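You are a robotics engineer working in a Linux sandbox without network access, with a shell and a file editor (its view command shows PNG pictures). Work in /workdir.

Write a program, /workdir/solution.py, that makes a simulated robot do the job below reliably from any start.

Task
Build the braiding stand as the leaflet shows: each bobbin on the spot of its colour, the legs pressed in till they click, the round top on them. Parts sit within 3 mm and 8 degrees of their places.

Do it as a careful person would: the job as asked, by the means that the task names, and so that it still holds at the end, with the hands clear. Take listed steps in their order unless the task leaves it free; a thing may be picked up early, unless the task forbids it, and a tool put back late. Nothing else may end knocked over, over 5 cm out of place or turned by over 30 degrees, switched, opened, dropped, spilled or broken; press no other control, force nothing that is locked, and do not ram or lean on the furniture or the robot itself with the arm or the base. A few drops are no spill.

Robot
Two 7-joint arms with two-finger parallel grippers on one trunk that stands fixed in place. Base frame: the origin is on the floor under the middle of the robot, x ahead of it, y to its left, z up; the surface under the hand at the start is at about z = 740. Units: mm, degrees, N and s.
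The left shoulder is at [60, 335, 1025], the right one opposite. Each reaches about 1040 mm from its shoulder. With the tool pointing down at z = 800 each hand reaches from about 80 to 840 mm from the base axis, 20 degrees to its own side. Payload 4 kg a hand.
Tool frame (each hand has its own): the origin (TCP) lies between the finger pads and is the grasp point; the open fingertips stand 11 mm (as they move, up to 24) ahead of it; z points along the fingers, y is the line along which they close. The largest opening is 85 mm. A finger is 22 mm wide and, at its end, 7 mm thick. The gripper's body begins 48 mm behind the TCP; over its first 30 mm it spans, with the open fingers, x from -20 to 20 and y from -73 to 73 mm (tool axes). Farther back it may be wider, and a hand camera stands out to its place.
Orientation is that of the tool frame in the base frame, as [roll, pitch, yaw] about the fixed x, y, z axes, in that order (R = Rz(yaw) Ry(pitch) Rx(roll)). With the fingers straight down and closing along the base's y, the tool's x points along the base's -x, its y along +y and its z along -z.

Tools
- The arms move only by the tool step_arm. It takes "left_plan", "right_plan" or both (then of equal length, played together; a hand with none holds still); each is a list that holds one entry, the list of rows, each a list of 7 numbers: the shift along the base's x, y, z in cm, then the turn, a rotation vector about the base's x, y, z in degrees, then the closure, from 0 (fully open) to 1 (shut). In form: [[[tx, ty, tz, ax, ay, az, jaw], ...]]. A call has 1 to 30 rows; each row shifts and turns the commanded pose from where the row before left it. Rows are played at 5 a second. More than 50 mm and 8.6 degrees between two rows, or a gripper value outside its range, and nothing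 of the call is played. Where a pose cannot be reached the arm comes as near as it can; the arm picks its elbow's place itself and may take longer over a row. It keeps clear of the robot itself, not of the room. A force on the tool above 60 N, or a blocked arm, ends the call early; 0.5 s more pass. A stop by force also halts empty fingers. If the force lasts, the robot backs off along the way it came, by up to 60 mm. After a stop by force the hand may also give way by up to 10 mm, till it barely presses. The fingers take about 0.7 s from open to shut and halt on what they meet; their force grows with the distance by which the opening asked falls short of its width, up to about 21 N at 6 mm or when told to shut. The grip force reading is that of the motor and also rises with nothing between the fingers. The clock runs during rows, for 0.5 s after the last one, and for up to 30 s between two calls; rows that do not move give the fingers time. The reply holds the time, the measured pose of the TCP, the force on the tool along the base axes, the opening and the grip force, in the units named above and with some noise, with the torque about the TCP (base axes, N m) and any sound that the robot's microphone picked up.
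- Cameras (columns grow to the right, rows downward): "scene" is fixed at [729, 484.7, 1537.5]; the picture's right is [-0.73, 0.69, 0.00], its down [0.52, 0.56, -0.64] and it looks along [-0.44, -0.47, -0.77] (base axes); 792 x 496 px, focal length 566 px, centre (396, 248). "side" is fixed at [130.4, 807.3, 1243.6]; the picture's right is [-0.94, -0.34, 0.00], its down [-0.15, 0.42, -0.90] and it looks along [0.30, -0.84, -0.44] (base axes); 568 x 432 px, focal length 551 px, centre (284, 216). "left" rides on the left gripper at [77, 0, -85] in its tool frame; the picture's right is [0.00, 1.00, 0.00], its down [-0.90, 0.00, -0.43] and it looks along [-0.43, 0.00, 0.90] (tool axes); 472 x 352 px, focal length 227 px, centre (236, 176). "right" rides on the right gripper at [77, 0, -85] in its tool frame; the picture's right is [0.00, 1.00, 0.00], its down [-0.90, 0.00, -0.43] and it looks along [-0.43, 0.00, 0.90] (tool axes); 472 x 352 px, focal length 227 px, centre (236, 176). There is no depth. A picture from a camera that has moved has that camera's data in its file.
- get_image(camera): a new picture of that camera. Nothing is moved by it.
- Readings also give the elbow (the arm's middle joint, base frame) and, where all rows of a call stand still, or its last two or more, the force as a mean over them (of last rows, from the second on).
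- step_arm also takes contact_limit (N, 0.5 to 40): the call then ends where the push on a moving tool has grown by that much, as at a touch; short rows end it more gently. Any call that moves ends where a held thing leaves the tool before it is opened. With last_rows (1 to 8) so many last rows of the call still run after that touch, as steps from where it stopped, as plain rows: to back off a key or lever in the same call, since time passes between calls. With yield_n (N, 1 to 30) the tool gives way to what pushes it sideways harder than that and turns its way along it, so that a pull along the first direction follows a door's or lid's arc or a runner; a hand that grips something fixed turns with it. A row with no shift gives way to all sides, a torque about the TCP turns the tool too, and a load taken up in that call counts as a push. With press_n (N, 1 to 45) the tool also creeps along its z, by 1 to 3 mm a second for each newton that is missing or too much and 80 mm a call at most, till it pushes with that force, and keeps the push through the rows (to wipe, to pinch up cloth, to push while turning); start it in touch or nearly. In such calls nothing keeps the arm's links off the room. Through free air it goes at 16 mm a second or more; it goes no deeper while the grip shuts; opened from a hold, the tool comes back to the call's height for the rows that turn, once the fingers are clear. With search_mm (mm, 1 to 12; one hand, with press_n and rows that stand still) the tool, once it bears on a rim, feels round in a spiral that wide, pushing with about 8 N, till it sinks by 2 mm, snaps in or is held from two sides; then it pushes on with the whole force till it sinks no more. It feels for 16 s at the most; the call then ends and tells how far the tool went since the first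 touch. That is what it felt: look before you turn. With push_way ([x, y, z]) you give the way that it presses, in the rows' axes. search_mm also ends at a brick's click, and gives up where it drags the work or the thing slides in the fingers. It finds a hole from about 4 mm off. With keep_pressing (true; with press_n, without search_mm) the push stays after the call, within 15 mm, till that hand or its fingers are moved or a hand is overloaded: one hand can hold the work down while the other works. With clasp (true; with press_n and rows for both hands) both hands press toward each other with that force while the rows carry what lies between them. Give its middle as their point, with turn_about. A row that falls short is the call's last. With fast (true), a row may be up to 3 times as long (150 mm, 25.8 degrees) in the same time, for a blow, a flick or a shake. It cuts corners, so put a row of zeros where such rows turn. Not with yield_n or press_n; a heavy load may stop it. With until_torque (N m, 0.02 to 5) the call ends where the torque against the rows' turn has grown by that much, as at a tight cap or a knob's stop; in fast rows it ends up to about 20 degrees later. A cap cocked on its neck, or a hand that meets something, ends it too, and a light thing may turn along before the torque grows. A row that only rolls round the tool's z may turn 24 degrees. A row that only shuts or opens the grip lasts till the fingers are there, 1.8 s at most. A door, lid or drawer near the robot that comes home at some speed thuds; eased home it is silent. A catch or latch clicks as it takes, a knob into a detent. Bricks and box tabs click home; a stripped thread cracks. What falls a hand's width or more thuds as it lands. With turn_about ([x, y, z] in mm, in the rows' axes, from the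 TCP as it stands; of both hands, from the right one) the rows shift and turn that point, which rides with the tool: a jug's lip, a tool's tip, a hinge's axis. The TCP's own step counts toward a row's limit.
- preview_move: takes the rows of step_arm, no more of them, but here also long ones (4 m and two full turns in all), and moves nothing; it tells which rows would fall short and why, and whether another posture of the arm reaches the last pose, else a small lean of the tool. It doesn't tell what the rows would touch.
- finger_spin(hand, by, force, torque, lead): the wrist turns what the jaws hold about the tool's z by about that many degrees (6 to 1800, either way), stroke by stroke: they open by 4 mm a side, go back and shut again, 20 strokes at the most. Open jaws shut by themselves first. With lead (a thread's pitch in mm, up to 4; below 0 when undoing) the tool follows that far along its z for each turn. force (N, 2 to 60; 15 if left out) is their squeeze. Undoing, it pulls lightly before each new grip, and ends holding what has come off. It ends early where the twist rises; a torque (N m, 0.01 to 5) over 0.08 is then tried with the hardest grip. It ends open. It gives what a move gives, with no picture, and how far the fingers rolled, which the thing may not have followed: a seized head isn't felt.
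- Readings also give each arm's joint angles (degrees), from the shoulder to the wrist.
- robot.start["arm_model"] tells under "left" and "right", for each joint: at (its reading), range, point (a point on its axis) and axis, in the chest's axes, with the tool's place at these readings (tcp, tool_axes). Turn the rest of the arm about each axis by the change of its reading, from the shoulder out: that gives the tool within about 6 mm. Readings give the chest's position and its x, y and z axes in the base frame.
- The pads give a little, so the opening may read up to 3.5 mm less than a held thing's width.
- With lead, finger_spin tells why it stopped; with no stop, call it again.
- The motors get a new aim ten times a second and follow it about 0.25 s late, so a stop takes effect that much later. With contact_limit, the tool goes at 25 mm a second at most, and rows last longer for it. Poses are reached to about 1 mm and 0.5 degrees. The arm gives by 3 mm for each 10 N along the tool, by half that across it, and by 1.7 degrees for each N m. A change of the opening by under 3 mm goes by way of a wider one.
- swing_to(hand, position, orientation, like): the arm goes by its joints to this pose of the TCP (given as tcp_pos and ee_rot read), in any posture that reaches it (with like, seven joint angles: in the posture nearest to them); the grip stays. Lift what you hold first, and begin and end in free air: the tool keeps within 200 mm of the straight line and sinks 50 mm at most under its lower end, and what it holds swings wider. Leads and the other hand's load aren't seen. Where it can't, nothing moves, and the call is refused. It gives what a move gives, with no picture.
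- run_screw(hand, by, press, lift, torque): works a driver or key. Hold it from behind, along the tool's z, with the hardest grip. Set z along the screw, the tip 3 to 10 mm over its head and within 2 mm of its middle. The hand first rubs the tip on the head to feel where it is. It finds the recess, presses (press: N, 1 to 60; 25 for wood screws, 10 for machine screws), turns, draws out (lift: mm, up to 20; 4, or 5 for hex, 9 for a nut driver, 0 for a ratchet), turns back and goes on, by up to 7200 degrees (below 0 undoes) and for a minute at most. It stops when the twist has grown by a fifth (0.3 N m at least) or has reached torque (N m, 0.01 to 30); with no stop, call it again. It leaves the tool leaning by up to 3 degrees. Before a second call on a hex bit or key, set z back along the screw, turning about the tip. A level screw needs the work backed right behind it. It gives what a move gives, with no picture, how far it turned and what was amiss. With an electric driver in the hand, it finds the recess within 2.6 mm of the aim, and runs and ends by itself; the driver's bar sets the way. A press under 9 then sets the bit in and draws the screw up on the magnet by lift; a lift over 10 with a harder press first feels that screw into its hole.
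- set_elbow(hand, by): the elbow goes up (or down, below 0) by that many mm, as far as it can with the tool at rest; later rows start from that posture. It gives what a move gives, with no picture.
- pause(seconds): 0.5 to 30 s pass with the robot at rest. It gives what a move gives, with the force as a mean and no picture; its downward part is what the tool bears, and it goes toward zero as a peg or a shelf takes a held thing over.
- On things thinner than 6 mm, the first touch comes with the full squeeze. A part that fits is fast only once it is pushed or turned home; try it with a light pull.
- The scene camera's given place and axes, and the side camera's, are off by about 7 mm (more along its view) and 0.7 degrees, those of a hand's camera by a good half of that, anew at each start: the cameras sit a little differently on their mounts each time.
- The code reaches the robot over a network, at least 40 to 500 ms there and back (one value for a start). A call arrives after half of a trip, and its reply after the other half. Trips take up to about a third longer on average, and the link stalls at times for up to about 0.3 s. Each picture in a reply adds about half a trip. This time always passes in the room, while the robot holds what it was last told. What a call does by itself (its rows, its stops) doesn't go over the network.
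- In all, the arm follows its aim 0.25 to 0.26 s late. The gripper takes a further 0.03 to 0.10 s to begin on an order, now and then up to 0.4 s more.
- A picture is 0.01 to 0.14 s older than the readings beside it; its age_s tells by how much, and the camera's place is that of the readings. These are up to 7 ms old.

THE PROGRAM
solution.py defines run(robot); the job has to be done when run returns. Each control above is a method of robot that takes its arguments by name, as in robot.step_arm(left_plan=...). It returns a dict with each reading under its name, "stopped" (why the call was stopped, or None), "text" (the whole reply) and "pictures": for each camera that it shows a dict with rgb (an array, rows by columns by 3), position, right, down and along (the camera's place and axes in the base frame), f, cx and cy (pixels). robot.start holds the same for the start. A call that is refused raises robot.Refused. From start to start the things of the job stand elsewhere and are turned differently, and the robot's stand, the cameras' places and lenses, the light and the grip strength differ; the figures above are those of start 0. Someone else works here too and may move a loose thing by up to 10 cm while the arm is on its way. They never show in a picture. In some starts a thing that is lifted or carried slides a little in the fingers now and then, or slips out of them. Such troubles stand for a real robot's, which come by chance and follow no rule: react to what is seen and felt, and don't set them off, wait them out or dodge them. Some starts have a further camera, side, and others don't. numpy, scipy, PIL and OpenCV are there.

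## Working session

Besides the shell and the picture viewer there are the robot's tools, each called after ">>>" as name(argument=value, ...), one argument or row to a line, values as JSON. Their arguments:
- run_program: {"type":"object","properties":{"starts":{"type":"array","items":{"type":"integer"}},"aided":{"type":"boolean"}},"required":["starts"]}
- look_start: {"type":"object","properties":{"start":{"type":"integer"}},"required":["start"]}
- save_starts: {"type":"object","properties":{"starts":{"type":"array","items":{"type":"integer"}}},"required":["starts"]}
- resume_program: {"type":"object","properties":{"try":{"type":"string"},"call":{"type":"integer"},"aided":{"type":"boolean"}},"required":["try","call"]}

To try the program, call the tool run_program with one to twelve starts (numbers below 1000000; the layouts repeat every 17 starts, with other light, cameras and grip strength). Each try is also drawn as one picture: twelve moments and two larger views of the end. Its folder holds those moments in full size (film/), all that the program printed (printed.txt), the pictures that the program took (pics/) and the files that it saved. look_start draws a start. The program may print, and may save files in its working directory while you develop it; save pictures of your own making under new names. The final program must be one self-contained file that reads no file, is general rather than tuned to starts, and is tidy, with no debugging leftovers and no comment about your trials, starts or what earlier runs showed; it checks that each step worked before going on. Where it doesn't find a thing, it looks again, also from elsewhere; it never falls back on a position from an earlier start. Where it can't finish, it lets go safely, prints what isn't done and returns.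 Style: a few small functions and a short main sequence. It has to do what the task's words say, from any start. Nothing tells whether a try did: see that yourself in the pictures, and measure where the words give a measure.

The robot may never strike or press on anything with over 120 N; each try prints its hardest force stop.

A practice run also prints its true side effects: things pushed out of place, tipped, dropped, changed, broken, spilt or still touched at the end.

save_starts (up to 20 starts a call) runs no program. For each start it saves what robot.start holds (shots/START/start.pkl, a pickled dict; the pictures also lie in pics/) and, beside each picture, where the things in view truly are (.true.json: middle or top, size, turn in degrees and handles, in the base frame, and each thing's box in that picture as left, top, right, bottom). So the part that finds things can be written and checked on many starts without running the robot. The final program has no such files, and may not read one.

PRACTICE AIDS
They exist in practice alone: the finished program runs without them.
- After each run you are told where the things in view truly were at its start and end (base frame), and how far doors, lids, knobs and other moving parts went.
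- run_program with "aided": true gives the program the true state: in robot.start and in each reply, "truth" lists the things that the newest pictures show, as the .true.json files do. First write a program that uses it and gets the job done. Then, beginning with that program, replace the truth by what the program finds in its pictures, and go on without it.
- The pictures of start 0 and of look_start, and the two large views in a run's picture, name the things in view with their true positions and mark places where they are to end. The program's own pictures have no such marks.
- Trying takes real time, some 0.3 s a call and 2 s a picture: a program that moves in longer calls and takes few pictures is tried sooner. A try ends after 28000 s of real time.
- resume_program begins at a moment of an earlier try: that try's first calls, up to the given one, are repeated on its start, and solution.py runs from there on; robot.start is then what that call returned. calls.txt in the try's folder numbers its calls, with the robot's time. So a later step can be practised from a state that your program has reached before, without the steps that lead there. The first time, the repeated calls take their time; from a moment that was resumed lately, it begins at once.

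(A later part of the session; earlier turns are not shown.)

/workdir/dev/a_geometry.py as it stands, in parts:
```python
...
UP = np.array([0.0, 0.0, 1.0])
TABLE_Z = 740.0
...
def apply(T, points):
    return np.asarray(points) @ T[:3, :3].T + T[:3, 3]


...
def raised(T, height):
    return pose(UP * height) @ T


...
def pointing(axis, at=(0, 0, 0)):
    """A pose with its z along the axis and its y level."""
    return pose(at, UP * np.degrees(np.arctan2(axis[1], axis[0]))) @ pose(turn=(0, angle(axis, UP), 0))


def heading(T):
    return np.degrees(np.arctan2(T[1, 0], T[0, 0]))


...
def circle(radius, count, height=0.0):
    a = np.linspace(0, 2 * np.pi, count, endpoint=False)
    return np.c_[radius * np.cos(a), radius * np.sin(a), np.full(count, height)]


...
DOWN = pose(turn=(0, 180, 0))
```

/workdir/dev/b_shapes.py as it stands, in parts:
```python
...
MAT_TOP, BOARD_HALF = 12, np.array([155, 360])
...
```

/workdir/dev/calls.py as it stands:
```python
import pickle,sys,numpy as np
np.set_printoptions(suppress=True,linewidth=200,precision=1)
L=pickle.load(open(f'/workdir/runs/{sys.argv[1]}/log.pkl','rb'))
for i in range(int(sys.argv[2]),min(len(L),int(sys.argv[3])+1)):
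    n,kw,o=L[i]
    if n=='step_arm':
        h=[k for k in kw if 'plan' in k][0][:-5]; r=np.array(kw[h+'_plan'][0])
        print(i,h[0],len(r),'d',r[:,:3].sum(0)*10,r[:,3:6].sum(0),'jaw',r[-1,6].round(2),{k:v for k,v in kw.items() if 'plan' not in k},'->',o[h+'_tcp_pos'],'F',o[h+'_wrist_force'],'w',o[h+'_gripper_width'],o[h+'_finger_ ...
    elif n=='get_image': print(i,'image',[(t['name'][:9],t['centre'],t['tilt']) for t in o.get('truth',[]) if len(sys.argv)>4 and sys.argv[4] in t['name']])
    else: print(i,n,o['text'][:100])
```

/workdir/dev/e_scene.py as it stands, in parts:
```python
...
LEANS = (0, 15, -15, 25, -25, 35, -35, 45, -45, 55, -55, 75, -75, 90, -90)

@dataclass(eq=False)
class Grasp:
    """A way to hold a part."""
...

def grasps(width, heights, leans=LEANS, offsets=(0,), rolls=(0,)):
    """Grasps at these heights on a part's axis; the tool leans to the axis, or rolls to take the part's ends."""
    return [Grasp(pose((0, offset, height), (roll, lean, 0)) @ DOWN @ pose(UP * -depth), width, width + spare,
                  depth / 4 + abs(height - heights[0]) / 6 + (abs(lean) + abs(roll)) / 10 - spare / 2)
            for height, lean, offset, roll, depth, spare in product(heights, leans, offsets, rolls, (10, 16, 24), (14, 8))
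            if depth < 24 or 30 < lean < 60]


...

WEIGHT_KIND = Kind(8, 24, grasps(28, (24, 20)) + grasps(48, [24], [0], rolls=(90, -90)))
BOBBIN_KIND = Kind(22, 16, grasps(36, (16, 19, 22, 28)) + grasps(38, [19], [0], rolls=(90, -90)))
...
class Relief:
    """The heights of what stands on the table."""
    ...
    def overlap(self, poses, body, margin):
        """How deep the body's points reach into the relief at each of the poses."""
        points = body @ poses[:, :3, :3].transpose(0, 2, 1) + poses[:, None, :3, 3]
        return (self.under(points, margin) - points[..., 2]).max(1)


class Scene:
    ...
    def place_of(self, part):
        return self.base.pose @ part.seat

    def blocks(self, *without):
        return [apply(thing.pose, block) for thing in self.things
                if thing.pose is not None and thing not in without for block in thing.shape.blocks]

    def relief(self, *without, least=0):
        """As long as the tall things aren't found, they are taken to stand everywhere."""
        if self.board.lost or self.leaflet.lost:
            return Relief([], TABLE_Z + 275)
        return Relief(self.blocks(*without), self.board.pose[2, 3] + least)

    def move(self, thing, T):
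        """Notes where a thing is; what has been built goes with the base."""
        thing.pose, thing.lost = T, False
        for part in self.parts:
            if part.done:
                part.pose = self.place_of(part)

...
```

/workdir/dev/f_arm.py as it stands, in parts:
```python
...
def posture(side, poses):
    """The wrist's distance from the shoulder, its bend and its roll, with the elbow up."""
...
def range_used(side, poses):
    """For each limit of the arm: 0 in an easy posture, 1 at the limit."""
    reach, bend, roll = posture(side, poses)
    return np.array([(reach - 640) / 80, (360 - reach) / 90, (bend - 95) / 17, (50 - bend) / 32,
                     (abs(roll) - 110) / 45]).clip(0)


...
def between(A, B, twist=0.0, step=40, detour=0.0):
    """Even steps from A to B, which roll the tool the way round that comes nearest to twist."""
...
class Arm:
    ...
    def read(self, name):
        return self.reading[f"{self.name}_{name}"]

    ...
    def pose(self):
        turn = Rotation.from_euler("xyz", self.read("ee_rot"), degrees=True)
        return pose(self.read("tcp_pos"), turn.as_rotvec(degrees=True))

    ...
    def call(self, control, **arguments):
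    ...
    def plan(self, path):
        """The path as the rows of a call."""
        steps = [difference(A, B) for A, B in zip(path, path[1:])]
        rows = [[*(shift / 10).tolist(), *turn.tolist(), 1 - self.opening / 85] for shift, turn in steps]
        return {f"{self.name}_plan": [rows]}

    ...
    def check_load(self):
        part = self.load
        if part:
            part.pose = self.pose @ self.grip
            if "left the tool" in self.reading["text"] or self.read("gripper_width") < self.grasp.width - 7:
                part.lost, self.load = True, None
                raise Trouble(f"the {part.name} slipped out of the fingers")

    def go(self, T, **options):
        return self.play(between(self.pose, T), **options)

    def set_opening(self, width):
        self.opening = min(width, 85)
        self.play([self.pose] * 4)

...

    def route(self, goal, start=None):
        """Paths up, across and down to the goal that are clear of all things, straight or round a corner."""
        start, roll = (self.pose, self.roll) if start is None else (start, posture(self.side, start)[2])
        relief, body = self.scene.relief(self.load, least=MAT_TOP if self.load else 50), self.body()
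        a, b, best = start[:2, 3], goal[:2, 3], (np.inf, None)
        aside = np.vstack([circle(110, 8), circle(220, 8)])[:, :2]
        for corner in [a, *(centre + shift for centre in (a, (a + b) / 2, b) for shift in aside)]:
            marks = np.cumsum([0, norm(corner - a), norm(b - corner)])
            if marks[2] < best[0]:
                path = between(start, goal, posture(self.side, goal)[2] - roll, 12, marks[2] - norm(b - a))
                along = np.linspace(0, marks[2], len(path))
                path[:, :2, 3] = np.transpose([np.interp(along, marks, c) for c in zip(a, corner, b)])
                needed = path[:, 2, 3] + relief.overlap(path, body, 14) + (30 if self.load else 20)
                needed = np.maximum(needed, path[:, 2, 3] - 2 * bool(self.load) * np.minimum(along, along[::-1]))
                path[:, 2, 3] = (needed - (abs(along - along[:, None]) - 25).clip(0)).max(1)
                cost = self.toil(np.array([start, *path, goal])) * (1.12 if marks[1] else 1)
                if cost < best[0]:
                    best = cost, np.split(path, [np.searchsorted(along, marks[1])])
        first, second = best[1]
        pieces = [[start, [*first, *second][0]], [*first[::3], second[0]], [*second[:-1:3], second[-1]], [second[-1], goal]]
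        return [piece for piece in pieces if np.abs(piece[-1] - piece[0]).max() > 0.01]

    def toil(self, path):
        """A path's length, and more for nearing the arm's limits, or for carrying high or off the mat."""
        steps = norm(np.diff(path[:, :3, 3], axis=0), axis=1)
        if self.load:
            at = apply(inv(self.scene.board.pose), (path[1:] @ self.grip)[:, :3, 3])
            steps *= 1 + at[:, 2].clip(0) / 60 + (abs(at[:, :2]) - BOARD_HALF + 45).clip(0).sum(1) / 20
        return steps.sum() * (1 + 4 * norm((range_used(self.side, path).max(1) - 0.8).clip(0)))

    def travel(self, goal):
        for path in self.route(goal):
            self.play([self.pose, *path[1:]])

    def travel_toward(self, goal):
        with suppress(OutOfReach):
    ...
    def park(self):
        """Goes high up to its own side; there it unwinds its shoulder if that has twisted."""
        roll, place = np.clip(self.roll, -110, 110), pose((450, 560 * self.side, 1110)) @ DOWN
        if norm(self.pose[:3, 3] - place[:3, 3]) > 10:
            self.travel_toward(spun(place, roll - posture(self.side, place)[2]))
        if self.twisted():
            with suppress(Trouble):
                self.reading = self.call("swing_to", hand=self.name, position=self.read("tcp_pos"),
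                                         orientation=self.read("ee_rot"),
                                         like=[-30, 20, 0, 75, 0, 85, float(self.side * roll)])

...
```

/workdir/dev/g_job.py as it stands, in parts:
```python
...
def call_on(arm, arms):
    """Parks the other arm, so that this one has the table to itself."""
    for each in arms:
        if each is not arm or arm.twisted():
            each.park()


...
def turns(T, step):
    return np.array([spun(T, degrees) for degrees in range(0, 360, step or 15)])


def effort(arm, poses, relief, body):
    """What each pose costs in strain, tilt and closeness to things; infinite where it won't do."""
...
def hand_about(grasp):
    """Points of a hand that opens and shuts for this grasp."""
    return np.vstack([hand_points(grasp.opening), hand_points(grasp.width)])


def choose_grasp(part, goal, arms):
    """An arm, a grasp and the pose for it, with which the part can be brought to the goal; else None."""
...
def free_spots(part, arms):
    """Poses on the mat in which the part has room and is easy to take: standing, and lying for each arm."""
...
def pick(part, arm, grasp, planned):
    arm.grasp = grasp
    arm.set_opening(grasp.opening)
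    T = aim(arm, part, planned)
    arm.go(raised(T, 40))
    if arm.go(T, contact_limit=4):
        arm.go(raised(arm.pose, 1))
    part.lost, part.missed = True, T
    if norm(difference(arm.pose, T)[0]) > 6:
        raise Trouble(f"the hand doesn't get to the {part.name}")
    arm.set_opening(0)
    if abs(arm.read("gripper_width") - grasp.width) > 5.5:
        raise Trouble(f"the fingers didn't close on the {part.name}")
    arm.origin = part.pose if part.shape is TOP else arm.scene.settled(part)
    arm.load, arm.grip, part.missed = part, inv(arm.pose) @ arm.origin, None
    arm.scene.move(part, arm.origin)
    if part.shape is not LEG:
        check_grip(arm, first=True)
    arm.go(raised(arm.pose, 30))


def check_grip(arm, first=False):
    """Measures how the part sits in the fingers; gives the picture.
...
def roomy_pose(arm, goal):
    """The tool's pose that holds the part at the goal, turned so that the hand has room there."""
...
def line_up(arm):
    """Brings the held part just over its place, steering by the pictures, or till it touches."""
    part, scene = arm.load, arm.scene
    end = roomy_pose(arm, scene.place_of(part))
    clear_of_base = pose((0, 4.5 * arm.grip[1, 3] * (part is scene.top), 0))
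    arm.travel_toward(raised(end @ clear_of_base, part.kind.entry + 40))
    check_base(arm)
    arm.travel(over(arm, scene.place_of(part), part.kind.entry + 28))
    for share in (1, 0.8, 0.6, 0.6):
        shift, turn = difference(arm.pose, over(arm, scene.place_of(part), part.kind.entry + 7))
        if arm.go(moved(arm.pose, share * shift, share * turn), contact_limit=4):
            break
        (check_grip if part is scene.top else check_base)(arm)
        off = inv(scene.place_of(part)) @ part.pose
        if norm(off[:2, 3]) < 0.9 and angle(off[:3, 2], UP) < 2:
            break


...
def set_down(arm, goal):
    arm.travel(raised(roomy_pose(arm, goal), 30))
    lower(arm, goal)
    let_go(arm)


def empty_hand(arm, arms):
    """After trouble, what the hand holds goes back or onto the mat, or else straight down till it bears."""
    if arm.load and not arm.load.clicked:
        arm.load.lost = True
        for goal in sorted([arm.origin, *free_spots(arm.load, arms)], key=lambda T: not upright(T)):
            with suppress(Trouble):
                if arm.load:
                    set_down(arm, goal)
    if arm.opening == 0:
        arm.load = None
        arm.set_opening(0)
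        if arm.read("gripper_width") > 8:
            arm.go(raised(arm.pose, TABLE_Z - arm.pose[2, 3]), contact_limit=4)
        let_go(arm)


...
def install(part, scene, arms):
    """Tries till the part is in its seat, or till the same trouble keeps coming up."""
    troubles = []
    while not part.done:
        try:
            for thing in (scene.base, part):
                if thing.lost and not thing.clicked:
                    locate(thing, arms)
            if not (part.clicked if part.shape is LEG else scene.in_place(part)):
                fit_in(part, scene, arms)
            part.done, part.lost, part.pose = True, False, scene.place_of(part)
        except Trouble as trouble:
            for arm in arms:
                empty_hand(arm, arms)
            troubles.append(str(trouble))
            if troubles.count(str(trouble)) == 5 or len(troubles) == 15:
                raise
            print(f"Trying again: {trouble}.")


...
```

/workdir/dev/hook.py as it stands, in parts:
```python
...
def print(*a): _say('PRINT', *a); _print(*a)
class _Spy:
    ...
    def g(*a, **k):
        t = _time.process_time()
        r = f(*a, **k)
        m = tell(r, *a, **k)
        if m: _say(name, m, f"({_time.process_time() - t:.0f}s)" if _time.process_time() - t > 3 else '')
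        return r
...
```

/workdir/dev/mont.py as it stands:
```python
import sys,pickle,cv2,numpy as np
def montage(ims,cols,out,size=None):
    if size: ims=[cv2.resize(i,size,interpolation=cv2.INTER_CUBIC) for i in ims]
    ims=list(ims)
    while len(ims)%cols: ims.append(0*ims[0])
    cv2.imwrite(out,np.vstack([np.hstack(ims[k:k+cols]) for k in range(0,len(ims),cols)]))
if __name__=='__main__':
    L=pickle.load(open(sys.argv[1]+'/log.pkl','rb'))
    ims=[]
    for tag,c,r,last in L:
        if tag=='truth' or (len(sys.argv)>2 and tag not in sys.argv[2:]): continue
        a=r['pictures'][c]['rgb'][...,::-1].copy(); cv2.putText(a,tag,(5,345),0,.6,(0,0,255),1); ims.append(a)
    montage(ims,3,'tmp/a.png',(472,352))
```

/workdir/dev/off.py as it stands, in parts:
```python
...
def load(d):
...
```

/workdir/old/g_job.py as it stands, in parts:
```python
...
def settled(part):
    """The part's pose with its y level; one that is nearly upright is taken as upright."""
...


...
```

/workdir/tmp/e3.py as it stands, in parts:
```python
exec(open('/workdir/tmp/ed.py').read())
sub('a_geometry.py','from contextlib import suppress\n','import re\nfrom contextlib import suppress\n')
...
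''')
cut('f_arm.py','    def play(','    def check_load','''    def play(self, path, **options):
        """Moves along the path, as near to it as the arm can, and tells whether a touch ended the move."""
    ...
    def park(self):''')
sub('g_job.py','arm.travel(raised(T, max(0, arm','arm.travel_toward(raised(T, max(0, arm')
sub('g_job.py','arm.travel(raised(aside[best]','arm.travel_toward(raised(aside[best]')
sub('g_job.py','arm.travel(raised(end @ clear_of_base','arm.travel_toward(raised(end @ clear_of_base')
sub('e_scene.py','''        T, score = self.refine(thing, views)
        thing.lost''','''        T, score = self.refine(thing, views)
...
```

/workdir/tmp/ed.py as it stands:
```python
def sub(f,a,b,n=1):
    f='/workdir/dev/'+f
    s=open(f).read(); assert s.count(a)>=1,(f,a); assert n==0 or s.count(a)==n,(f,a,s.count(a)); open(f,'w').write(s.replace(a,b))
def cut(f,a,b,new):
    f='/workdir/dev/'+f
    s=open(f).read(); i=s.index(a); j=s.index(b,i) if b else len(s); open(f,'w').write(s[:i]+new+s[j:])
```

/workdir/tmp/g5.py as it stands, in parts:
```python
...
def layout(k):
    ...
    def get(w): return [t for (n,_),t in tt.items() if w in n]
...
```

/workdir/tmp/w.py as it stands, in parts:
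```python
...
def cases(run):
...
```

```bash
cd /workdir; cp tmp/a.png tmp/a0.png; cat > tmp/e4.py <<'EOF'
exec(open('/workdir/tmp/ed.py').read())
cut('e_scene.py','    def relief(','    def move(','''    def relief(self, *without, least=0, cushion=0):
        """The heights of all other things; those over the mat's are raised by the cushion.

        As long as the tall things aren't found, they are taken to stand everywhere.
        """
        if self.board.lost or self.leaflet.lost:
            return Relief([], TABLE_Z + 275)
        table = self.board.pose[2, 3]
        return Relief([block + UP * cushion * (block[:, 2].max() > table + MAT_TOP + 5)
                       for block in self.blocks(*without)], table + least)

''')
cut('f_arm.py','    def route(','    def travel(','''    def route(self, goal, start=None):
        """Paths up, across and down to the goal, straight or round a corner, whichever is least toil."""
        start, roll = (self.pose, self.roll) if start is None else (start, posture(self.side, start)[2])
        relief = self.scene.relief(self.load, least=MAT_TOP if self.load else 50, cushion=14 if self.load else 6)
        a, b, body, best = start[:2, 3], goal[:2, 3], self.body(), (np.inf, None, 0)
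        aside = np.vstack([circle(radius, 8) for radius in (60, 120, 220)])[:, :2]
        for corner in [a, *(centre + shift for centre in (a, (a + b) / 2, b) for shift in aside)]:
            marks = np.cumsum([0, norm(corner - a), norm(b - corner)])
            if marks[2] < best[0]:
                path = between(start, goal, posture(self.side, goal)[2] - roll, 12, marks[2] - norm(b - a))
                along = np.linspace(0, marks[2], len(path))
                path[:, :2, 3] = np.transpose([np.interp(along, marks, c) for c in zip(a, corner, b)])
                path[:, 2, 3] = self.heights(path[:, 2, 3], relief.overlap(path, body, 14) + 14, along)
                cost = self.toil(np.array([start, *path, goal])) * (1.12 if marks[1] else 1)
                if cost < best[0]:
                    best = cost, path, np.searchsorted(along, marks[1])
        _, path, bend = best
        stride = 2 if self.load else 3
        pieces = [[start, path[0]], [*path[:bend:stride], path[bend]], [*path[bend:-1:stride], path[-1]], [path[-1], goal]]
        return [piece for piece in pieces if np.abs(piece[-1] - piece[0]).max() > 0.01]

    def heights(self, straight, rise, along):
        """Ramps over what is in the way. A load is kept low, so that it comes to no harm if it falls."""
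        dip = 2 * np.minimum(along, along[::-1]) if self.load else 0
        return (straight + np.maximum(rise, -dip) - 1.5 * (abs(along - along[:, None]) - 20).clip(0)).max(1)

    def toil(self, path):
        """A path's length, and more for nearing the arm's limits, or for carrying high or off the mat."""
        steps = norm(np.diff(path[:, :3, 3], axis=0), axis=1)
        if self.load:
            at = apply(inv(self.scene.board.pose), (path[1:] @ self.grip)[:, :3, 3])
            steps *= (1 + ((at[:, 2] - MAT_TOP) / 30) ** 2) * (1 + (abs(at[:, :2]) - BOARD_HALF + 45).clip(0).sum(1) / 60)
        return steps.sum() * (1 + 4 * norm((range_used(self.side, path).max(1) - 0.8).clip(0)))

''')
EOF
python tmp/e4.py; time python tmp/g5.py 15 30 0 3 5 10 13 15; python -c "
import cv2,numpy as np
cv2.imwrite('/workdir/tmp/v.png',np.vstack([cv2.imread('/workdir/tmp/a0.png'),cv2.imread('/workdir/tmp/a.png')]))"
```

```text
small len,high,h2,hmax,t [375.36 243.07 143.5   80.04   0.15] legs [346.72 267.83  76.77  57.46   0.16]
real	2m38.108s
user	2m37.023s
sys	0m1.228s
```

View /workdir/tmp/v.png

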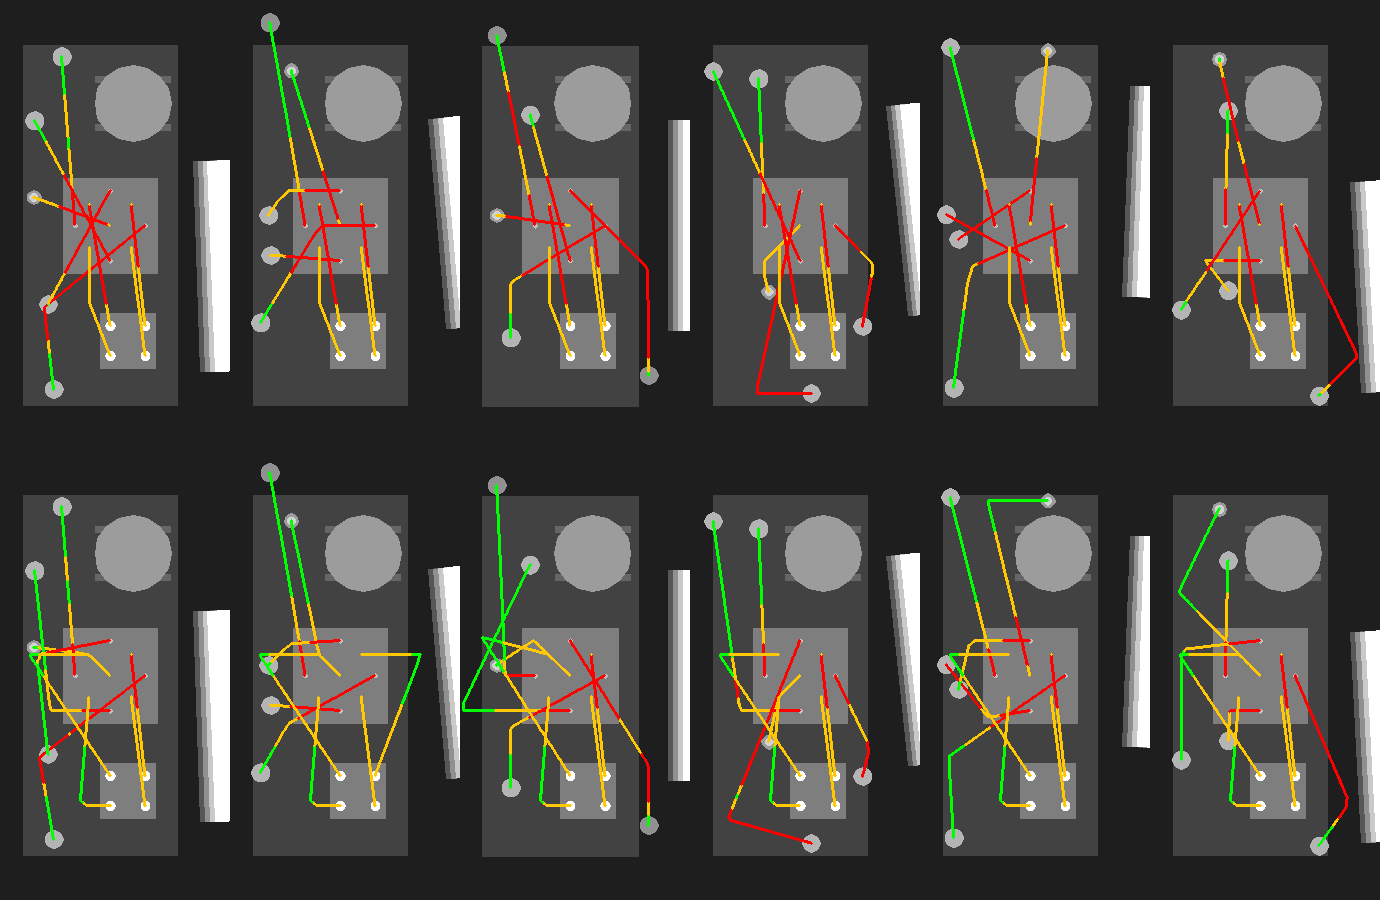

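```bash
cd /workdir; cat > tmp/e5.py <<'EOF'
exec(open('/workdir/tmp/ed.py').read())
sub('f_arm.py','''            steps *= (1 + ((at[:, 2] - MAT_TOP) / 30) ** 2) * (1 + (abs(at[:, :2]) - BOARD_HALF + 45).clip(0).sum(1) / 60)
''','''            steps *= 1 + ((at[:, 2] - MAT_TOP) / 45) ** 2
            steps *= 1 + (abs(at[:, :2]) - BOARD_HALF + 65).clip(0).sum(1) / 30
''')
sub('f_arm.py','for carrying high or off the mat','for carrying high or near the edge')
sub('g_job.py','''        check_grip(arm, first=True)
    arm.go(raised(arm.pose, 30))''','''        check_grip(arm, first=True)
    arm.go(raised(arm.pose, 15))''')
sub('g_job.py','part.kind.entry + 40','part.kind.entry + 30')
sub('g_job.py','part.kind.entry + 28','part.kind.entry + 26')
sub('g_job.py','arm.travel(raised(roomy_pose(arm, goal), 30))','arm.travel(raised(roomy_pose(arm, goal), 20))')
EOF
python tmp/e5.py; cat > tmp/g6.py <<'EOF'
exec(open('/workdir/tmp/g5.py').read().split("if __name__")[0])
S,arms=layout(5)
for p in [S.weight,*S.bobbins[:3]]: p.done=True;p.pose=S.place_of(p)
b=S.bobbins[3]
L=pickle.load(open('/workdir/runs/019_start73/log.pkl','rb'))
print([ (t['centre'],t['yaw'],t['size']) for o in L[-40:] for t in o[2].get('truth',[]) if 'blue' in t['name']][-1:])
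for a in (50,140):
  w=np.array([np.cos(np.radians(a)),np.sin(np.radians(a)),0]);b.pose=pointing(w,np.array([619,236,758.])-19*w)
  relief=S.relief(b);place=turns(S.settled(b),0)
  for arm in arms:
    print(a,arm.name,[(np.round(Rotation.from_matrix((g.pose@inv(DOWN))[:3,:3]).as_rotvec(degrees=True)).tolist(),g.opening,round(float(c),1)) for g in b.kind.grasps for c in [effort(arm,place@g.pose,relief,hand_about(g)).min()] if np.isfinite(c)][:8])
  print([(apply(s,b.shape.middle).round().tolist(),s[:3,2].round(1).tolist(),bool(choose_grasp(b,s,arms))) for s in free_spots(b,arms)])
print(S.leaflet.pose[:3,3],heading(S.leaflet.pose))
EOF
(python tmp/g6.py > tmp/a.txt 2>&1 &); python tmp/g5.py 15 30 0 3 5 10 13 15; cat tmp/a.txt; grep -A40 "DROP blue" runs/019_start73/trace.txt | cut -c1-200 | head -20
```

```text
small len,high,h2,hmax,t [352.51 259.93 160.18  83.31   0.16] legs [287.29 272.5   94.87  68.     0.14]
[([619.0, 236.0, 758.0], 140.0, [36.0, 36.0, 38.0])]
50 right []
50 left [([0.0, 45.0, 0.0], 44, 12.1), ([0.0, 55.0, 0.0], 50, 4.9), ([0.0, 55.0, 0.0], 44, 4.9), ([0.0, 45.0, 0.0], 50, 12.3), ([0.0, 45.0, 0.0], 44, 8.3), ([0.0, 55.0, 0.0], 50, 5.0), ([0.0, 55.0, 0.0], 44, 5.0), ([0.0, 45.0, 0.0], 44, 12.0)]
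[([320.0, 215.0, 771.0], [0.0, 0.0, 1.0], True), ([340.0, 275.0, 770.0], [-1.0, 0.0, 0.0], False), ([340.0, 215.0, 770.0], [-0.0, -1.0, 0.0], True)]
140 right []
140 left []
[([320.0, 215.0, 771.0], [0.0, 0.0, 1.0], False), ([340.0, 275.0, 770.0], [-1.0, 0.0, 0.0], False), ([340.0, 215.0, 770.0], [-0.0, -1.0, 0.0], False)]
[656. -45. 740.] 0.0
[389 685s p89] DROP blue bobbin from [614.3 239.5 852.3] base [460.4 -44.3 773.2]
[393 692s p89] PRINT Trying again: the blue bobbin slipped out of the fingers.
[406 716s p93] find blue bobbin 0.58 at [618.7 236.4 756.9] tilt 89.3/90 err [-0.3  0.4 -1.1] 
[406 716s p93] choose_grasp ===== blue bobbin NONE 
[406 716s p93] choose_grasp ===== blue bobbin NONE 
[406 716s p93] choose_grasp ===== blue bobbin NONE 
[406 716s p93] choose_grasp ===== blue bobbin NONE 
[406 716s p93] PRINT Trying again: no hand can bring the blue bobbin to its place.
[419 745s p97] find blue bobbin 0.58 at [619.1 236.3 756. ] tilt 90.4/90 err [ 0.1  0.3 -2. ] 
[419 745s p97] choose_grasp ===== blue bobbin NONE 
[419 745s p97] choose_grasp ===== blue bobbin NONE 
[419 745s p97] choose_grasp ===== blue bobbin NONE 
[419 745s p97] choose_grasp ===== blue bobbin NONE 
[419 745s p97] PRINT Trying again: no hand can bring the blue bobbin to its place.
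[431 772s p101] find blue bobbin 0.57 at [619.  236.4 756.2] tilt 90.1/90 err [ 0.   0.4 -1.8] 
[431 772s p101] choose_grasp ===== blue bobbin NONE 
[431 772s p101] choose_grasp ===== blue bobbin NONE 
[431 772s p101] choose_grasp ===== blue bobbin NONE 
[431 772s p101] choose_grasp ===== blue bobbin NONE 
[431 772s p101] PRINT Trying again: no hand can bring the blue bobbin to its place.
```

View /workdir/tmp/a.png

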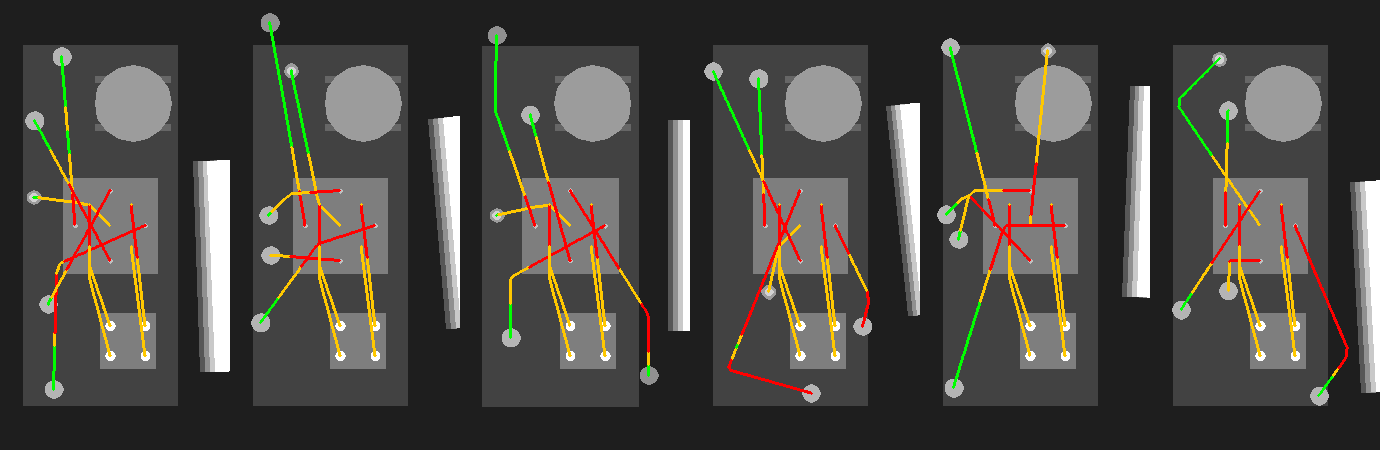

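```bash
cd /workdir; cat > tmp/e6.py <<'EOF'
exec(open('/workdir/tmp/ed.py').read())
cut('e_scene.py','def grasps(','@dataclass\nclass Kind','''def grasps(width, heights, leans=LEANS, offsets=(0,), rolls=(0,), depths=(10, 16, 24)):
    """Grasps at these heights on a part's axis; the tool leans to the axis, or rolls to take the part's ends."""
    return [Grasp(pose((0, offset, height), (roll, lean, 0)) @ DOWN @ pose(UP * -depth), width, width + spare,
                  depth / 4 + abs(height - heights[0]) / 6 + (abs(lean) + abs(roll)) / 10 - spare / 2)
            for height, lean, offset, roll, depth, spare in product(heights, leans, offsets, rolls, depths, (14, 8))
            if depth < 24 or 30 < lean < 60 or roll]


''')
sub('e_scene.py','grasps(48, [24], [0], rolls=(90, -90))','grasps(48, [24], [0], rolls=(90, -90), depths=(10, 16))')
sub('f_arm.py','''                part.lost, self.load = True, None
''','''                part.lost, self.load = True, None
                self.reading = self.call("step_arm", **self.plan([self.pose] * 4))      # lets the fingers shut
''')
sub('g_job.py','''        arm.set_opening(0)
        if arm.read("gripper_width") > 8:''','''        if arm.read("gripper_width") > 8:''')
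sub('g_job.py','''        try:
            for thing in (scene.base, part):''','''        try:
            for arm in arms:
                empty_hand(arm, arms)
            for thing in (scene.base, part):''')
sub('g_job.py','''            for arm in arms:
                empty_hand(arm, arms)
            troubles.append''','''            troubles.append''')
sub('g_job.py','''    with suppress(Trouble):
        call_on(None, arms)
''','''    for arm in arms:
        with suppress(Trouble):
            empty_hand(arm, arms)
            arm.park()
''')
EOF
python tmp/e6.py; sed -n '/===== round top/,$p' runs/019_start74/trace.txt | cut -c1-230 | head -30; grep -A6 "DROP blue" runs/019_start74/trace.txt | cut -c1-200
```

```text
[456 658s p101] choose_grasp ===== round top right w55/69 in part [-0.  47.5 12. ] [  0.   0. -10.] at [ 601.6 -190.9  774.7] z [ -0.  -0. -10.] posture [563.6  48.6 -75.1] 
[463 667s p103] confirm round top True 0.82 (0.60/0.60) at [ 554.4 -191.3  770.8] tilt 0.7/0 err [-0.6 -1.3 -2.2] 
[467 672s p104] check_grip 0.70/0.70 0.70/0.74 w 54.4 grip [ -1.7 -48.8   4.8] TRUE [ -0.1 -47.7   2.6] axis [-0.7 -0.1] at [ 553.9 -191.5  770.8] tilt 0.7/0 err [-1.1 -1.5 -2.2] off [  43.3 -246.7 -189.1] 
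[471 679s p104]    > right hand out of reach, approached as far as the arm can: row 13 (row 13: joint 4 at its end (1 is at the shoulder); short by 3.0 mm and 1.0 degrees) {} [[0.1, 0.8, -1.3]]
[472 684s p104]    > right hand out of reach, approached as far as the arm can: row 1 (row 1: joint 4 at its end (1 is at the shoulder); short by 20.0 mm and 4.0 degrees) {} [[-0.2, -0.5, -1.8]]
[473 685s p104]    > right hand out of reach, approached as far as the arm can: row 1 (row 1: joint 4 at its end (1 is at the shoulder); short by 23.0 mm and 5.0 degrees) {} [[0.3, 0.1, -2.5]]
[474 686s p104]    > right hand out of reach, approached as far as the arm can: row 1 (row 1: joint 4 at its end (1 is at the shoulder); short by 22.0 mm and 4.0 degrees) {} [[-0.6, -0.7, -1.6]]
[475 687s p104]    > right hand out of reach, approached as far as the arm can: row 1 (row 1: joint 4 at its end (1 is at the shoulder); short by 20.0 mm and 4.0 degrees) {} [[0.7, 0.4, -2.0]]
[476 688s p104]    > right hand out of reach, approached as far as the arm can: row 1 (row 1: joint 4 at its end (1 is at the shoulder); short by 21.0 mm and 4.0 degrees) {} [[0.5, 0.1, -1.9]]
[477 689s p104]    > right hand out of reach, approached as far as the arm can: row 1 (row 1: joint 4 at its end (1 is at the shoulder); short by 22.0 mm and 4.0 degrees) {} [[-0.2, -0.2, -2.1]]
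[478 690s p104]    > right hand out of reach, approached as far as the arm can: row 1 (row 1: joint 4 at its end (1 is at the shoulder); short by 19.0 mm and 3.0 degrees) {} [[0.3, 0.3, -1.6]]
[479 691s p104]    > right hand out of reach, approached as far as the arm can: row 1 (row 1: joint 4 at its end (1 is at the shoulder); short by 21.0 mm and 3.0 degrees) {} [[-0.1, -1.1, -1.4]]
[480 693s p104]    > right hand out of reach, approached as far as the arm can: row 1 (row 1: joint 4 at its end (1 is at the shoulder); short by 37.0 mm and 7.0 degrees) {} [[-0.6, -0.5, -3.2]]
[481 694s p104]    > right hand out of reach, approached as far as the arm can: row 1 (row 1: joint 4 at its end (1 is at the shoulder); short by 22.0 mm and 4.0 degrees) {} [[-0.3, 0.9, -2.3]]
[482 695s p104]    > right hand out of reach, approached as far as the arm can: row 1 (row 1: joint 4 at its end (1 is at the shoulder); short by 20.0 mm and 4.0 degrees) {} [[0.4, -0.4, -1.6]]
[483 696s p104]    > right hand out of reach, approached as far as the arm can: row 1 (row 1: joint 4 at its end (1 is at the shoulder); short by 20.0 mm and 3.0 degrees) {} [[0.6, -0.6, -2.2]]
[484 698s p104]    > right hand out of reach, approached as far as the arm can: row 1 (row 1: joint 4 at its end (1 is at the shoulder); short by 19.0 mm and 3.0 degrees) {} [[0.0, -0.3, -1.0]]
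[485 699s p104]    > right hand out of reach, approached as far as the arm can: row 1 (row 1: joint 4 at its end (1 is at the shoulder); short by 19.0 mm and 3.0 degrees) {} [[-0.6, -0.1, -1.9]]
[486 701s p104]    > right hand out of reach, approached as far as the arm can: row 1 (row 1: joint 4 at its end (1 is at the shoulder); short by 37.0 mm and 7.0 degrees) {} [[0.2, -0.6, -2.0]]
[487 701s p105] check_grip 0.63/0.68 0.63/0.69 w 54.4 grip [ -1.5 -48.3   8.4] TRUE [  0.4 -48.    3.2] axis [-0.7 -0.2] at [503.2 237.3 998.8] tilt 2.5/2 err [-1.8  0.3 -5.2] off [ -5.8 182.3  39. ] 
[487 701s p105] confirm base True 0.57 (0.57/0.64) at [509.2  53.4 771.9] tilt 0.1/0 err [-0.8 -1.6 -1.1] 
[491 706s p106] check_grip 0.63/0.57 0.63/0.67 w 54.4 grip [ -1.3 -48.    8.1] TRUE [ -0.3 -47.9   2.5] axis [-0.7 -0.2] at [510.   53.1 977.4] tilt 0.2/1 err [-1.   0.1 -5.6] off [ 1.1 -0.3 17.5] 
[493 708s p107] check_grip 0.70/0.65 0.70/0.71 w 54.4 grip [ -1.  -47.1   4.5] TRUE [ -0.3 -47.3   2.8] axis [-0.7 -0.1] at [508.3  52.8 981.3] tilt 0.1/1 err [-0.7 -0.2 -1.7] off [-0.5 -0.6 21.4] 
[494 710s p107]    > stopped in row 1 (right hand): touch {'contact_limit': 9} [[1.5, 3.3, -1.0]]
[495 727s p107] insert True short -0.6 
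[501 733s p109] confirm round top True 0.76 (0.70/0.65 0.70/0.71) at [508.4  48.1 958.8] tilt 0.7/0 err [-0.6 -0.9 -2.2] 
[501 733s p109] PRINT Trying again: the round top isn't seen in its place.
[517 758s p113] find base 0.69 at [509.5  50.1 772.1] tilt 0.0/0 err [-0.5  0.1 -0.9] 
[532 779s p117] find round top 0.77 at [509.2  49.8 957.9] tilt 0.4/0 err [ 0.2  0.8 -3.1] 
[547 800s p121] confirm base True 0.72 (0.72/0.72) at [509.5  50.  772.1] tilt 0.0/0 err [-0.5 -0.  -0.9] 
[328 503s p78] DROP blue bobbin from [460.3 389.  801.7] base [509.   54.1 773.8]
[331 509s p79] check_grip 0.07/0.07 0.07/0.85! w 35.5 grip [-1.1 -0.7 36.3] TRUE [-1.3 -0.2 36.5] axis [ 0.3 -0.2] at [507.8 -12.5 824.2] tilt 0.2/0 err [-0.2  0.5  0.2] off [-1.1  3.3 32.4] 
[331 509s p79] confirm base True 0.87 (0.87/0.91) at [510.1  55.9 773.3] tilt 0.1/0 err [0.1 0.9 0.3] 
[336 514s p80] check_grip 0.83/0.83 0.83/0.83 w 35.5 grip [-1.2 -0.7 36.7] TRUE [-1.8 -0.1 36.5] axis [ 0.3 -0.2] at [511.  -15.1 819.8] tilt 0.5/1 err [-0.   0.9 -0.2] off [ 1.1 -1.1 28.4] 
[336 514s p80] confirm base True 0.90 (0.90/0.91) at [509.9  55.9 773. ] tilt 0.1/0 err [-0.1  0.9 -0. ] 
[338 516s p81] check_grip 0.81/0.81 0.81/0.82 w 35.5 grip [-1.3 -0.5 36.9] TRUE [-1.8  0.3 36.7] axis [ 0.3 -0.2] at [509.8 -14.1 819.8] tilt 0.3/0 err [-0.2  0.9 -0.2] off [-0.1  0.1 28.8] 
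[338 516s p81] confirm base True 0.91 (0.91/0.91) at [510.   55.9 772.8] tilt 0.1/0 err [ 0.   0.9 -0.2] 
```

```bash
cd /workdir; cat > tmp/y1.py <<'EOF'
exec(open('/workdir/dev/off.py').read())
for d in sorted(glob.glob('/workdir/runs/01[4-9]*')):
    try: C=pickle.load(open(d+'/cases.pkl','rb'))
    except Exception: continue
    C=[c for c in C if 'top' in c['name']]
    if not C: continue
    L=pickle.load(open(d+'/log.pkl','rb'));out=[]
    for c in C:
        tt=[t for t in L[c['n']][2].get('truth',[]) if 'top' in t['name']]
        T=c['tool']@c['grip']
        if tt: out.append(f"{(heading(T)-tt[0]['yaw']+45)%90-45:.1f}/{(heading(T)-heading(c['base'])+45)%90-45:.1f}")
    bt=[t for o in L[:C[-1]['n']] for t in o[2].get('truth',[]) if 'base' in t['name']][-1]
    srch=[round(o[2]['time_s']-L[i-1][2]['time_s']) for i,o in enumerate(L) if i>C[0]['n'] and 'search_mm' in o[1]]
    print(d[-11:],out,'base',round((heading(c['base'])-bt['yaw']+45)%90-45,1),srch)
EOF
python tmp/y1.py; python dev/calls.py 019_start74 488 497;  python - <<'EOF'
import pickle
L=pickle.load(open('/workdir/runs/019_start74/log.pkl','rb'))
print([l for l in L[495][2]['text'].split('\n') if 'left_' not in l and 'chest' not in l])
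EOF
```

```text
014_start10 ['-1.0/0.2', '-0.1/9.0', '-0.1/0.2', '-0.1/0.2', '-0.2/0.1'] base -0.3 []
014_start11 ['0.0/0.1', '-0.0/0.0', '0.0/0.0'] base 0.0 []
014_start13 ['2.2/4.6', '-0.6/4.8', '-0.4/0.1'] base -0.4 []
014_start15 ['2.0/2.6', '-0.2/-1.6', '0.6/0.3', '0.7/0.4'] base 0.3 []
014_start16 ['1.6/3.3', '-0.4/-1.7', '-0.1/0.0'] base -0.2 []
/014_start2 ['-0.7/-0.5', '-0.3/0.9', '1.9/1.9', '0.5/-1.4'] base -0.1 [3]
/014_start5 ['0.6/0.4', '-0.1/-0.3', '0.0/0.9', '0.4/0.3'] base 0.2 []
015_start18 ['0.4/0.3', '0.5/-0.6', '-0.1/-0.0'] base -0.0 []
015_start20 ['0.1/-0.0', '-0.0/-0.2', '-0.3/-0.2', '0.4/0.5'] base -0.1 []
015_start23 ['-0.7/0.2', '-0.3/0.6', '2.6/2.3'] base 0.3 []
015_start25 ['1.2/0.1', '1.0/-0.1', '0.7/-0.3'] base 0.0 []
015_start26 ['-0.1/1.1', '-0.1/0.1', '0.4/0.3'] base 0.1 []
015_start33 ['2.7/3.1', '5.1/0.6', '4.9/0.1', '5.3/0.4'] base -0.1 [9]
017_start52 ['-0.3/-0.2', '-0.9/0.3', '-0.3/0.6'] base 0.1 []
017_start53 ['0.3/-0.8', '0.5/-0.7', '0.9/-0.1', '0.7/0.7'] base -0.0 []
017_start57 ['0.3/0.2', '-0.4/-21.4', '-0.3/-0.2'] base -0.1 []
017_start59 ['0.6/1.9', '2.0/1.3', '1.2/-0.5', '0.9/-0.8', '0.3/-0.5'] base -0.3 []
017_start63 ['0.4/0.9', '0.2/-0.2', '-0.0/0.2'] base -0.2 []
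017_start65 ['-1.2/-0.1', '-0.3/0.8', '0.3/0.2'] base 0.1 []
017_start67 ['-1.3/-2.5', '-1.2/-1.3', '-1.2/-0.2'] base -0.0 []
018_start56 ['0.4/1.1', '0.9/-0.4', '0.9/-0.1', '0.3/-0.8'] base 0.1 []
019_start68 ['2.0/2.2', '1.4/-0.4', '0.1/-1.8', '0.2/0.3'] base -0.1 []
019_start74 ['-0.3/-0.5', '-2.1/4.8', '-1.9/-0.9', '-0.3/1.7'] base -0.0 [17]
488 r 7 d [   1.8 -184.     2.8] [-1.8  1.7 -4.9] jaw 1.0 {} -> [511.5, 5.2, 1007.8] F [0.6, 0.4, -2.0] w 54.4 29.9 t 703.8  []
489 r 2 d [-0.1 -0.1 -1.6] [ 0.1  0.  -0.1] jaw 1.0 {} -> [511.5, 6.5, 1006.5] F [0.1, 0.4, -1.6] w 54.4 30.4 t 704.8  []
490 r 2 d [ -0.1  -1.4 -21.3] [ 0.1  0.  -0.1] jaw 1.0 {'contact_limit': 4} -> [511.9, 5.1, 985.2] F [0.2, 0.7, -2.0] w 54.4 30.6 t 706.4  []
491 image []
492 r 2 d [-0.3  0.3 -0.3] [-0.2 -0.   0.7] jaw 1.0 {'contact_limit': 4} -> [510.6, 5.7, 985.6] F [-0.6, 0.0, -2.2] w 54.4 29.9 t 707.9  []
493 image []
494 r 2 d [  0.    0.  -33.4] [0. 0. 0.] jaw 1.0 {'contact_limit': 9} -> [510.2, 6.5, 968.9] F [1.5, 3.3, -1.0] w 54.4 30.1 t 710.2 stopped in row 1 (right hand): the force on the tool changed by as muc []
495 r 6 d [0. 0. 0.] [0. 0. 0.] jaw 1.0 {'press_n': 8, 'push_way': [0, 0, -1], 'search_mm': 4} -> [512.8, 1.6, 963.6] F [1.5, 2.4, 6.4] w 54.4 29.9 t 727.4  []
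496 r 4 d [0. 0. 0.] [ 0.  0. -0.] jaw 0.19 {} -> [512.7, 1.5, 963.8] F [0.1, -1.3, 0.1] w 68.9 0.1 t 729.8  []
497 r 3 d [ 0.  0. 65.] [0. 0. 0.] jaw 0.19 {} -> [509.4, -2.1, 1024.1] F [-0.2, 0.0, 0.5] w 68.9 0.0 t 731.0  []
['time_s: 727.4', 'right_tcp_pos: [512.8, 1.6, 963.6]', 'right_ee_rot: [-179.8, 0.3, 4.3]', 'right_wrist_force: [1.5, 2.4, 6.4]', 'right_mean force: [-0.32, 0.6, 6.03]', 'right_moment: [-0.06, 0.09, -0.52]', 'right_gripper_width: 54.4', 'right_finger_force: 29.9', 'right_joint angles: [54.4, 40.7, 36.8, 68.5, -23.9, 78.2, -15.2]', 'right_elbow: [227.6, -106.3, 1339.2]', "right joints allow a turn about the tool's z of: [180.0, -240.0]", 'the right tool went since the first touch: [2.3, -5.0, -5.1]']
```

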